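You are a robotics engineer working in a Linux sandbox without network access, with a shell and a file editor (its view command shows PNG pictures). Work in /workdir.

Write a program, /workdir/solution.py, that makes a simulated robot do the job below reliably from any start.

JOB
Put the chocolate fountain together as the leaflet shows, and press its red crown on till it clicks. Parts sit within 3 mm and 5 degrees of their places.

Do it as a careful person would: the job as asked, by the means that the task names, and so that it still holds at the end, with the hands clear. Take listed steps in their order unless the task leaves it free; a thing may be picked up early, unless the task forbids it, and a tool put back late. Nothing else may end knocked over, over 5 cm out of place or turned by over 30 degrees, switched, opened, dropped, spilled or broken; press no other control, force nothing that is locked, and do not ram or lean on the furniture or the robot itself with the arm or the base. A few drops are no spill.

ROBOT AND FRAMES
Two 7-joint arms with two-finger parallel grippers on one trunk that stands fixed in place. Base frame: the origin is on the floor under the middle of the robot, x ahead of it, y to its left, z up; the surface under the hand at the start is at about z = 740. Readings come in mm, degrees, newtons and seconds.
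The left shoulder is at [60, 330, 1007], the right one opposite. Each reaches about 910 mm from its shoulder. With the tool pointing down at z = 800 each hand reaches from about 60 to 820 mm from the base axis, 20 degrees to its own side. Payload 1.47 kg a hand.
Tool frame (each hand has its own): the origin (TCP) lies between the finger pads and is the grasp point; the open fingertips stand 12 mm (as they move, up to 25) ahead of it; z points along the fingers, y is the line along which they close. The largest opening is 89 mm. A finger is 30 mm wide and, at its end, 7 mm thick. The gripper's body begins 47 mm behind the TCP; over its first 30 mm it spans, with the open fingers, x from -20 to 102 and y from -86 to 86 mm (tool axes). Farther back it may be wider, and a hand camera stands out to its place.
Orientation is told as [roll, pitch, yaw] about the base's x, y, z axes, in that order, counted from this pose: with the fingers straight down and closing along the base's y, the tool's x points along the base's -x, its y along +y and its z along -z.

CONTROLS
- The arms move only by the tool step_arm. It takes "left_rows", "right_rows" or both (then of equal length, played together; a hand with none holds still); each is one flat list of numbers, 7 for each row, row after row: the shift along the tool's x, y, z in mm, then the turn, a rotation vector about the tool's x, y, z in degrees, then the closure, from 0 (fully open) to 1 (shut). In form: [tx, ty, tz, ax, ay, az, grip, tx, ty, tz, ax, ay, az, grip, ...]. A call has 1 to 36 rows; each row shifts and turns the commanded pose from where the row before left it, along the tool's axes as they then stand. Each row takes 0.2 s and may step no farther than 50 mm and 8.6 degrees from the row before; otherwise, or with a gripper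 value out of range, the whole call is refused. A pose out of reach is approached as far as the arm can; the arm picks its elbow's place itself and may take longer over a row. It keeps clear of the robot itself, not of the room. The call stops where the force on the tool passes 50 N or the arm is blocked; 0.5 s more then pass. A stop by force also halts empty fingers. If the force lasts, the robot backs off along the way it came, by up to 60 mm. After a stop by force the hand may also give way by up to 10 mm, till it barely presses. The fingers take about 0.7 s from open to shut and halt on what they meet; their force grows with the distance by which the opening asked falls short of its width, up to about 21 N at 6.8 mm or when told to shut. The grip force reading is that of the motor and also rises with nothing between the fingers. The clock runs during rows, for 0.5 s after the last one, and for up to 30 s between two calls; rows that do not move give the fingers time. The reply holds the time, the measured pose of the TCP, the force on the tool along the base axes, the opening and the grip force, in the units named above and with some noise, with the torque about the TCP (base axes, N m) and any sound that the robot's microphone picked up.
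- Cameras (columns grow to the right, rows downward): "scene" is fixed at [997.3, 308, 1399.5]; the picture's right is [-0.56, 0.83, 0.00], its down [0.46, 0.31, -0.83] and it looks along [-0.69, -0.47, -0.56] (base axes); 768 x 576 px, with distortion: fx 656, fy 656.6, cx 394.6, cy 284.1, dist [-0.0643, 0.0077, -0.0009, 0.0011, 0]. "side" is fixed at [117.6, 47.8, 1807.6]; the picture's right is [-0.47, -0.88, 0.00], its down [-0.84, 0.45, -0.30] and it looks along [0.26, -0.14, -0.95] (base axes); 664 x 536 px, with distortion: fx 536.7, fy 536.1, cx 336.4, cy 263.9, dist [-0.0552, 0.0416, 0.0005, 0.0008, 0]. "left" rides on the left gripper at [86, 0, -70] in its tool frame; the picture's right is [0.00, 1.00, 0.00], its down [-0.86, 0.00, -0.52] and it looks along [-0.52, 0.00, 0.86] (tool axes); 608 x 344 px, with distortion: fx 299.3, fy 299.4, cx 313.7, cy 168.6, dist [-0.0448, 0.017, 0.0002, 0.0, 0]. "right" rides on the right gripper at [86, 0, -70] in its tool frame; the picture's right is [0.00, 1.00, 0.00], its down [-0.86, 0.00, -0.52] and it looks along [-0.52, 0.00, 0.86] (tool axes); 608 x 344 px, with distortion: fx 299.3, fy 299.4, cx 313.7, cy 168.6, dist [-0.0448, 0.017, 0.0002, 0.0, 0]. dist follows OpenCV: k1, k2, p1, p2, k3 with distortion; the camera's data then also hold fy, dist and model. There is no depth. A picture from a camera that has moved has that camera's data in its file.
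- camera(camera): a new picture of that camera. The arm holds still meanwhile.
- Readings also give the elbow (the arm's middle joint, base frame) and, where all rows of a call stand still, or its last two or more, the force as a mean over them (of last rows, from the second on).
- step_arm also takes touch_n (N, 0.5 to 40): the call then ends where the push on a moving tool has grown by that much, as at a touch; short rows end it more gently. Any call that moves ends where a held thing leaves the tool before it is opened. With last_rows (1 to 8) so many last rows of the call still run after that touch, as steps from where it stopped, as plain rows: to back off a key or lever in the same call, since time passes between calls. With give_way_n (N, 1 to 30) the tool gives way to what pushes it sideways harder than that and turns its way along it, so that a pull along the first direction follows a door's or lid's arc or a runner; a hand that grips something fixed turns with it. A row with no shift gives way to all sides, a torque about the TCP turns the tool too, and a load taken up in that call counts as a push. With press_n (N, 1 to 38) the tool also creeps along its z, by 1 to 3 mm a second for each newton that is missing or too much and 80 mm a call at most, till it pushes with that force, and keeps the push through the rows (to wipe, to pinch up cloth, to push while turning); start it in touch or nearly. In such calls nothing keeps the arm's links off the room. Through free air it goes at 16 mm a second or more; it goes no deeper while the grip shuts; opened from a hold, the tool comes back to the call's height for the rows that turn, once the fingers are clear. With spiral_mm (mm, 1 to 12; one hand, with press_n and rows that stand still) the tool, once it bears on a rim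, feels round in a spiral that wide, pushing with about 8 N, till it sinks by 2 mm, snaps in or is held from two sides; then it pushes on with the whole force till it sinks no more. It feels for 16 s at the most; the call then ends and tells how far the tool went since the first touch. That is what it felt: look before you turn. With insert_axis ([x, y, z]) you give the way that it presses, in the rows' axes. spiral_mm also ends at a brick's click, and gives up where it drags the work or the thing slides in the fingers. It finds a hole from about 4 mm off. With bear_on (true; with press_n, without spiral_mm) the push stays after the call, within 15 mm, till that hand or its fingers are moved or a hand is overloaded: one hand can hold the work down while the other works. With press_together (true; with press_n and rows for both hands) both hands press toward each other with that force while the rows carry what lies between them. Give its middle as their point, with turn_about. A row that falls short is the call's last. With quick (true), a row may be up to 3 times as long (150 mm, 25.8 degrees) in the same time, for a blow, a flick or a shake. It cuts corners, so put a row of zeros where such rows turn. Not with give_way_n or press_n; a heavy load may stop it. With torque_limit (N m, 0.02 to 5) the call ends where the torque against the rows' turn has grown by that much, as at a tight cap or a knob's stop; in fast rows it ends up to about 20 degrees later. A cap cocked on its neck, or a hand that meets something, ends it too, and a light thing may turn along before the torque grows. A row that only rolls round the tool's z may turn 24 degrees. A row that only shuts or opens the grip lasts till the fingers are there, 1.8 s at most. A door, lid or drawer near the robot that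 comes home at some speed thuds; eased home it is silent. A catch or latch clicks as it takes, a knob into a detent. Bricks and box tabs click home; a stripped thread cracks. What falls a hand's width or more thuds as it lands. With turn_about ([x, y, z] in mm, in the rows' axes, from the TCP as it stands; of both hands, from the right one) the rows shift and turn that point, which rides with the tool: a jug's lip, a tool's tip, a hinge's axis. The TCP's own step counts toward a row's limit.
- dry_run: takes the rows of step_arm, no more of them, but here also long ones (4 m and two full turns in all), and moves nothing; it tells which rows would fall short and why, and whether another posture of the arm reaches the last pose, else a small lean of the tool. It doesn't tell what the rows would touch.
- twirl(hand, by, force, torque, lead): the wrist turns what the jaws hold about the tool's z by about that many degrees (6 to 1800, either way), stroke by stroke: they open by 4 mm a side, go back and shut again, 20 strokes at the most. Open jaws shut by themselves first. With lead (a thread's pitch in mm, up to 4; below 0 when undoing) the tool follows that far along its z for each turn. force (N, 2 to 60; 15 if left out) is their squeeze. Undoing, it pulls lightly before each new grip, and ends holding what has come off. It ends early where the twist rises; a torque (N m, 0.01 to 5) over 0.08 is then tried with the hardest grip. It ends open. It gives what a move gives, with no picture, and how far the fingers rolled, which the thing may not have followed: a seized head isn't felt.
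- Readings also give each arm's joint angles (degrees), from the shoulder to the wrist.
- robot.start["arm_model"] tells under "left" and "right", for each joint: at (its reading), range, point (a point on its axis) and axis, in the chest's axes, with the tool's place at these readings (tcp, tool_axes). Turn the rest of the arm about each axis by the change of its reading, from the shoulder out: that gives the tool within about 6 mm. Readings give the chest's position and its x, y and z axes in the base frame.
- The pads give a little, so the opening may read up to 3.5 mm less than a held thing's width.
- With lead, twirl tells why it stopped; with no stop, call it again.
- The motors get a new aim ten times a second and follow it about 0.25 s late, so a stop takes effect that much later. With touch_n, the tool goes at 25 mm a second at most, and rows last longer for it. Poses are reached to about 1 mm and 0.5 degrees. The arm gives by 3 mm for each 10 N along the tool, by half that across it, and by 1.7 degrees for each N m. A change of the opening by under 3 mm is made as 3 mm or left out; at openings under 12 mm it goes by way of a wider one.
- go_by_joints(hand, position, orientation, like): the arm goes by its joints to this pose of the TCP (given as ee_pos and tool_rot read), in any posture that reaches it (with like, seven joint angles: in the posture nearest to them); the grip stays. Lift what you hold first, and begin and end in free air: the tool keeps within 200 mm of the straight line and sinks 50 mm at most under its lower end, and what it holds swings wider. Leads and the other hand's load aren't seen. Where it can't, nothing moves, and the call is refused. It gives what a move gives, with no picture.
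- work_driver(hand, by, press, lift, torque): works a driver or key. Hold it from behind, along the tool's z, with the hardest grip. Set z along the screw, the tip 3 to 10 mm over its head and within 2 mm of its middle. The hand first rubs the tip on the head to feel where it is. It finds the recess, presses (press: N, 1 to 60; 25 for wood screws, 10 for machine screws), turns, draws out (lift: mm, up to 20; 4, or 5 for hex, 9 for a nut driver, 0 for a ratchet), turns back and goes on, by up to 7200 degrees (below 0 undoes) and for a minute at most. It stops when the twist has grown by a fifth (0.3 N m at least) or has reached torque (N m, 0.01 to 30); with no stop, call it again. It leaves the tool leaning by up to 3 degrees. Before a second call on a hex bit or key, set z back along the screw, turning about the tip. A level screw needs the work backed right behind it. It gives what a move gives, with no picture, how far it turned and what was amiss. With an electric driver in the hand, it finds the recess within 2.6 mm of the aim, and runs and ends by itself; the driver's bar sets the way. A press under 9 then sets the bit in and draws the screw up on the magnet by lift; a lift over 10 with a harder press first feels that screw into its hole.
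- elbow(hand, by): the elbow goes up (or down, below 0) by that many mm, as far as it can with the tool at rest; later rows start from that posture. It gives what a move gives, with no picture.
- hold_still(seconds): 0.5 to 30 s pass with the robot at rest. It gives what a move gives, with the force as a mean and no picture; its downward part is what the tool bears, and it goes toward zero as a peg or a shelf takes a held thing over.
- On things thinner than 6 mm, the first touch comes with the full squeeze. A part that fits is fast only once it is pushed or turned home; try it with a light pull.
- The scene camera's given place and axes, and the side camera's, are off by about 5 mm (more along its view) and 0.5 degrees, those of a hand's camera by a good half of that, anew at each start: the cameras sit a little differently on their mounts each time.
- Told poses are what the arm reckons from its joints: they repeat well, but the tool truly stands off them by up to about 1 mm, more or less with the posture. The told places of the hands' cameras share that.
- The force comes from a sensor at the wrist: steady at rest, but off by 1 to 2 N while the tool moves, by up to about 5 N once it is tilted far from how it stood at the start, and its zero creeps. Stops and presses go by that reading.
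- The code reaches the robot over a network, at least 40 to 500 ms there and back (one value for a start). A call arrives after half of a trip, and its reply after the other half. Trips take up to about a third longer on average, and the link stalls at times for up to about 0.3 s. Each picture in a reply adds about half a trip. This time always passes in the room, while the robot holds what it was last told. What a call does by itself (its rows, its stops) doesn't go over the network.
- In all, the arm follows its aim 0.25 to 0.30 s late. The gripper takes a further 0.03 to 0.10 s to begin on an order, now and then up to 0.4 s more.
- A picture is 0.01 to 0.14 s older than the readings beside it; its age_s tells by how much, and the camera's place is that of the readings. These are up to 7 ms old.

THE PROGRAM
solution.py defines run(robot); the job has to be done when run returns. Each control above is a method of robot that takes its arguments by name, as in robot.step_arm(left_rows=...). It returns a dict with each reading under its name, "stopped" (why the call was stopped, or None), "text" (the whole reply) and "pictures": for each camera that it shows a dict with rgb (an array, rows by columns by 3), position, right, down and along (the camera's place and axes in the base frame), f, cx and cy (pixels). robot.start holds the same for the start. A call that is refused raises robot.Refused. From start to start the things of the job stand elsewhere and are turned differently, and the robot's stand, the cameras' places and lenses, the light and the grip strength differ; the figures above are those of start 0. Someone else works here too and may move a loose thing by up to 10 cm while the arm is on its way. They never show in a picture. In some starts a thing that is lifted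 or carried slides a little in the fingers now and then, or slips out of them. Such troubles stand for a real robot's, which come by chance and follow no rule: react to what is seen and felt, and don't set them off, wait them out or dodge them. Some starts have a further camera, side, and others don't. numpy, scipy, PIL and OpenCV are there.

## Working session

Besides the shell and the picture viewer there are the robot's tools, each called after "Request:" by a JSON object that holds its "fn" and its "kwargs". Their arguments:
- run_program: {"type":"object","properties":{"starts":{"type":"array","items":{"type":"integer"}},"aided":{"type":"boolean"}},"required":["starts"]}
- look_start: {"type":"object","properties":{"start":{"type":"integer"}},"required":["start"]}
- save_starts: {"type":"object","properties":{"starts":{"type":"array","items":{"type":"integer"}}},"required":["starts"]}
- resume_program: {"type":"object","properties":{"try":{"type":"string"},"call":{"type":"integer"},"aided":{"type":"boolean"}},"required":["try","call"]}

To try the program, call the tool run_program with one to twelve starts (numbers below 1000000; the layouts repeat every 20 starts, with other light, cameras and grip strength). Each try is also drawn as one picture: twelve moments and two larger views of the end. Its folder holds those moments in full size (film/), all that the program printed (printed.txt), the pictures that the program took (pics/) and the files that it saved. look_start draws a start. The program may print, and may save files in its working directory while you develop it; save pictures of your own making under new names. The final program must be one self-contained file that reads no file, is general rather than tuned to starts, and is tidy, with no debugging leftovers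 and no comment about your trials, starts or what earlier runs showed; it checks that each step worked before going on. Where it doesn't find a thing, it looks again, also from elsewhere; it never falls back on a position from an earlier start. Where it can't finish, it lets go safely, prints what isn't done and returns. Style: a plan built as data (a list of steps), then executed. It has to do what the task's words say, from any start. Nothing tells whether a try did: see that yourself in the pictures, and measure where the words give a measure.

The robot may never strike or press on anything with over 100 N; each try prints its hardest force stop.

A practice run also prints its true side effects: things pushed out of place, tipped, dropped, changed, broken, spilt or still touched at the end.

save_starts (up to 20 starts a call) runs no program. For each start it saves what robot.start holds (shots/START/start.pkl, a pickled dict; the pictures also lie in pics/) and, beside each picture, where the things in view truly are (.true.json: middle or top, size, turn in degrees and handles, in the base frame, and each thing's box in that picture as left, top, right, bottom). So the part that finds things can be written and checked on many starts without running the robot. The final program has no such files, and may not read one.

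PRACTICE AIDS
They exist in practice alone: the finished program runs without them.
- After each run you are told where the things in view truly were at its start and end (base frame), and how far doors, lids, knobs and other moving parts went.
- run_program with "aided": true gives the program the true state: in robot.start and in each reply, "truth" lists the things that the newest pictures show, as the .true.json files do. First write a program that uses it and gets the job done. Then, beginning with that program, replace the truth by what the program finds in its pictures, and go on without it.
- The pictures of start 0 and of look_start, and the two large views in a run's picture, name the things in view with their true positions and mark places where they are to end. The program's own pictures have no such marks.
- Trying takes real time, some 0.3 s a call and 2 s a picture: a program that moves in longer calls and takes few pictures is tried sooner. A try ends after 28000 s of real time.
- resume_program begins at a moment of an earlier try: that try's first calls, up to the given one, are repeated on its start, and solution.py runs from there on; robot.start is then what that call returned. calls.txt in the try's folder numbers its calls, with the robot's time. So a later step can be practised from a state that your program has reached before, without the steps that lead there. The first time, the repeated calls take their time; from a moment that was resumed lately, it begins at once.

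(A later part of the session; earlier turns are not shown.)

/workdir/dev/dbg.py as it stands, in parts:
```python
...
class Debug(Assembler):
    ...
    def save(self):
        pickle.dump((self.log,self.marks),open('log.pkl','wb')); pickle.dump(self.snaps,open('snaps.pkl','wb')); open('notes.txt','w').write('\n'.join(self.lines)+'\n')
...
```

View /workdir/runs/052_start126/film.png

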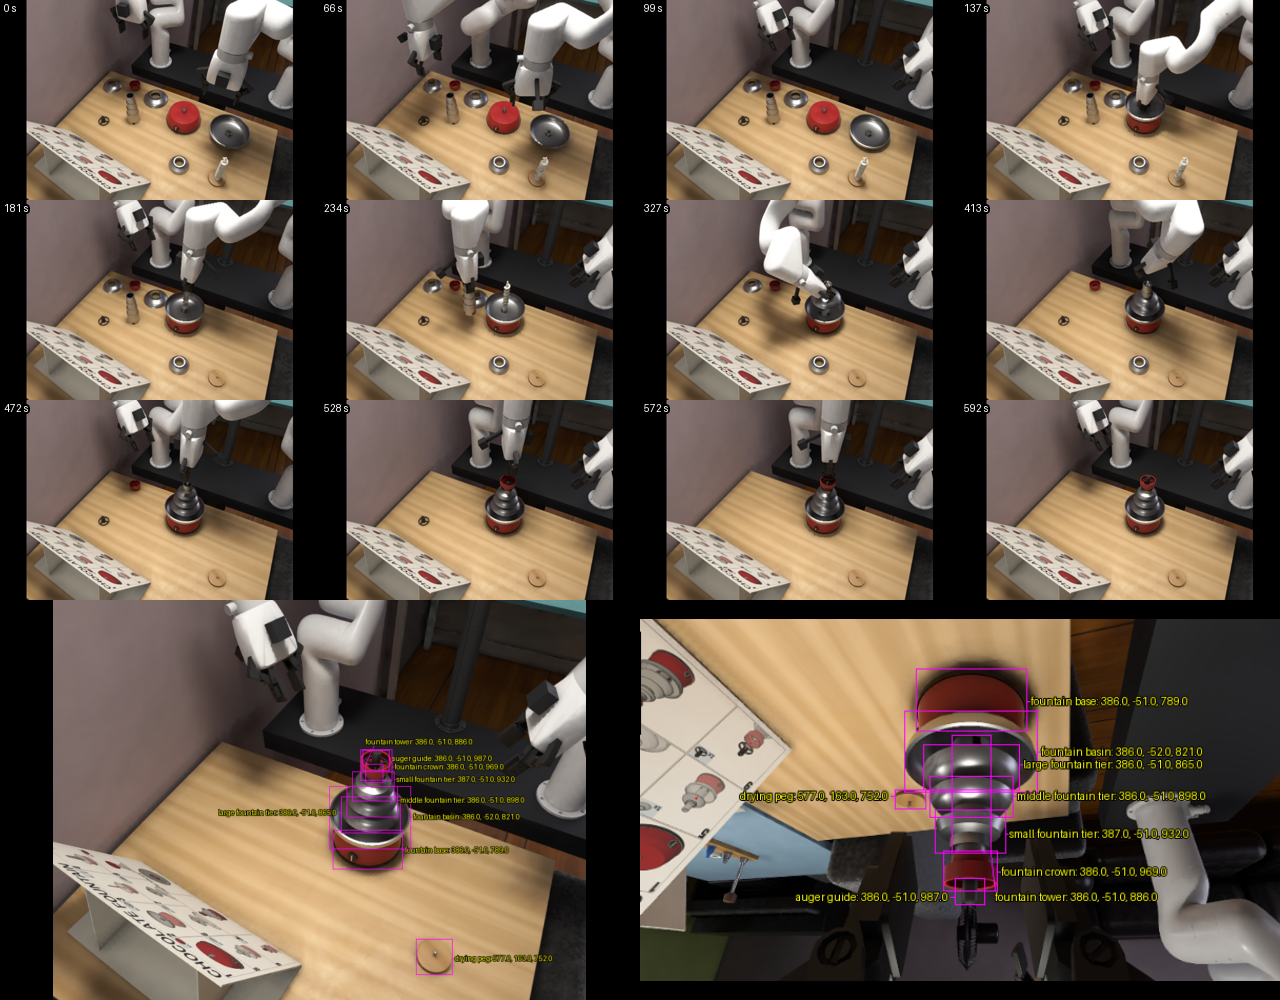

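View /workdir/runs/052_start128/film.png

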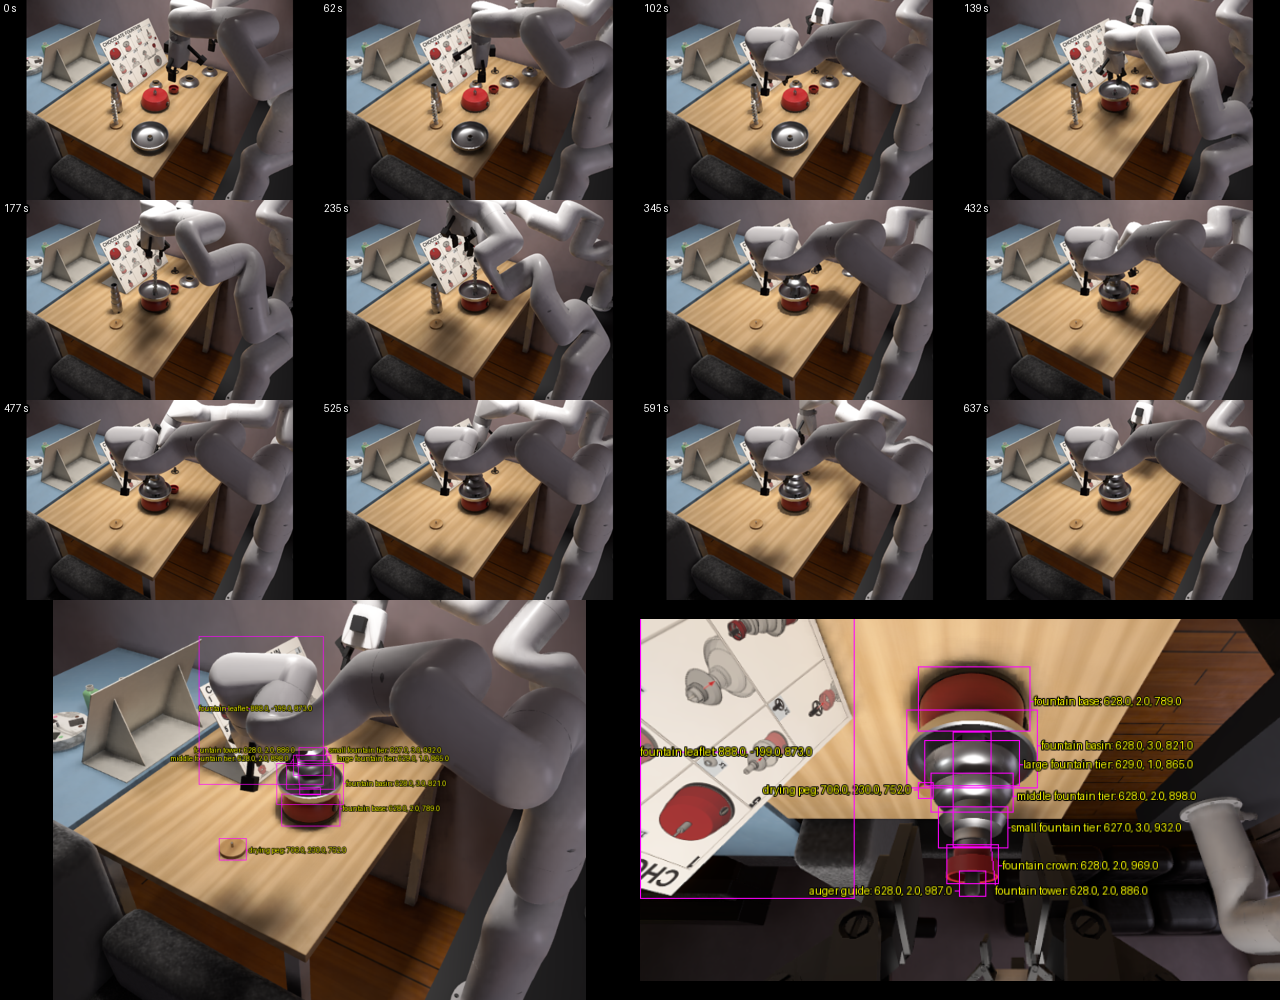

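```bash
cd /workdir; cmp solution.py dev/final_052.py && cmp solution.py runs/052_start133/solution.py && echo "solution.py is the one that ran"; ls runs/052_start126/pics | grep png | tr '\n' ' '; echo; ls runs/052_start128/pics | grep png | tr '\n' ' '
```

```text
solution.py is the one that ran
000_left.png 000_right.png 000_scene.png 000_side.png 003_left.png 007_left.png 015_left.png 018_right.png 025_right.png 028_right.png 035_left.png 041_left.png 043_left.png 048_right.png 055_right.png 057_right.png 058_scene.png 062_left.png 065_left.png 067_left.png 072_left.png 077_left.png 078_right.png 079_scene.png 089_left.png 090_right.png 091_scene.png 094_left.png 096_left.png 099_left.png 103_left.png 111_left.png 112_right.png 113_scene.png 120_left.png 121_right.png 122_scene.png 140_left.png 141_right.png 142_scene.png 144_left.png 147_right.png 149_right.png 152_right.png 156_right.png 162_right.png 163_left.png 164_scene.png 171_right.png 172_left.png 173_scene.png 179_right.png 180_left.png 181_scene.png 184_right.png 186_right.png 188_right.png 193_right.png 197_right.png 198_left.png 199_scene.png 205_right.png 206_left.png 207_scene.png 213_right.png 214_left.png 216_scene.png 220_right.png 222_right.png 224_right.png 228_right.png 237_right.png 238_left.png 239_scene.png 244_right.png 245_left.png 246_scene.png 257_right.png 258_left.png 259_scene.png 262_right.png 266_left.png 268_left.png 270_left.png 275_left.png 280_left.png 281_right.png 282_scene.png 286_left.png 287_right.png 288_scene.png 294_left.png 295_right.png 296_scene.png 298_left.png 301_right.png 303_right.png 305_right.png 309_right.png 317_right.png 318_left.png 319_scene.png 332_right.png 333_left.png 334_scene.png 337_right.png 338_left.png 339_scene.png 344_right.png 345_left.png 346_scene.png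 349_right.png 351_right.png 353_right.png 357_right.png 365_right.png 366_left.png 368_scene.png 376_right.png 377_left.png 378_scene.png 380_right.png 
000_left.png 000_right.png 000_scene.png 000_side.png 003_left.png 007_left.png 015_left.png 018_right.png 022_right.png 028_right.png 036_left.png 042_left.png 045_left.png 051_right.png 057_right.png 060_right.png 061_scene.png 065_left.png 067_left.png 070_left.png 075_left.png 081_left.png 082_right.png 083_scene.png 093_left.png 094_right.png 095_scene.png 098_left.png 101_left.png 103_left.png 107_left.png 114_left.png 115_right.png 116_scene.png 125_left.png 126_right.png 127_scene.png 134_left.png 136_left.png 141_left.png 148_right.png 151_right.png 153_right.png 157_right.png 159_right.png 160_left.png 161_scene.png 170_right.png 171_left.png 172_scene.png 174_right.png 178_left.png 180_left.png 183_left.png 187_left.png 192_left.png 193_right.png 194_scene.png 201_left.png 202_right.png 203_scene.png 209_left.png 210_right.png 211_scene.png 213_left.png 216_right.png 218_right.png 220_right.png 225_right.png 232_right.png 233_left.png 234_scene.png 240_right.png 241_left.png 242_scene.png 249_right.png 250_left.png 251_scene.png 256_right.png 258_right.png 260_right.png 264_right.png 275_right.png 276_left.png 277_scene.png 282_right.png 283_left.png 284_scene.png 305_right.png 306_left.png 307_scene.png 311_right.png 312_left.png 313_scene.png 320_right.png 322_right.png 324_right.png 328_right.png 333_right.png 334_left.png 335_scene.png 339_right.png 340_left.png 341_scene.png 347_right.png 348_left.png 349_scene.png 353_right.png 355_right.png 357_right.png 361_right.png 365_right.png 366_left.png 367_scene.png 375_right.png 376_left.png 377_scene.png 380_right.png 381_left.png 382_scene.png 388_right.png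 389_left.png 390_scene.png 393_right.png 395_right.png 400_right.png 402_right.png 407_right.png 411_right.png 413_right.png 415_right.png 419_right.png 426_right.png 427_left.png 428_scene.png 436_right.png 437_left.png 438_scene.png 443_right.png 
```

```bash
cd /workdir; python - <<'E'
from PIL import Image, ImageDraw
fs=['115_right','126_right','134_left','136_left','160_left','171_left']
W=Image.new('RGB',(608*3,344*2))
for k,f in enumerate(fs):
    im=Image.open(f'runs/052_start128/pics/{f}.png').convert('RGB'); ImageDraw.Draw(im).text((5,5),f,fill=(255,255,0)); W.paste(im,(608*(k%3),344*(k//3)))
W.save('dev/m128.png')
E
for s in 125 131; do echo $s; cat runs/052_start$s/printed.txt; done
```

```text
125
Trying again: the basin has left the fingers.
The fountain is together, and its crown has clicked.
131
Trying again: the small tier has left the fingers.
The fountain is together, and its crown has clicked.
```

View /workdir/dev/m128.png

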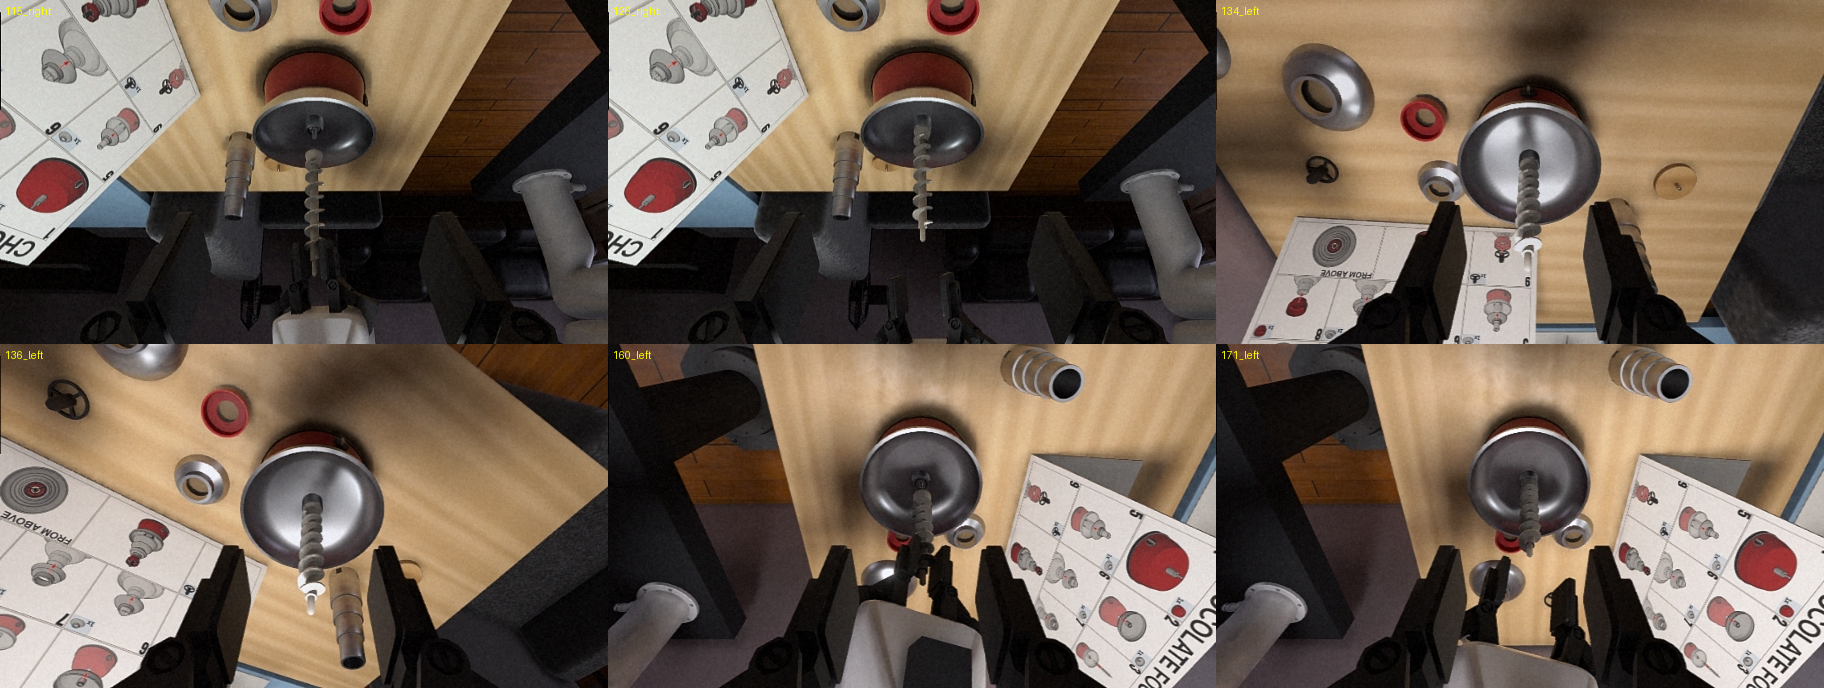

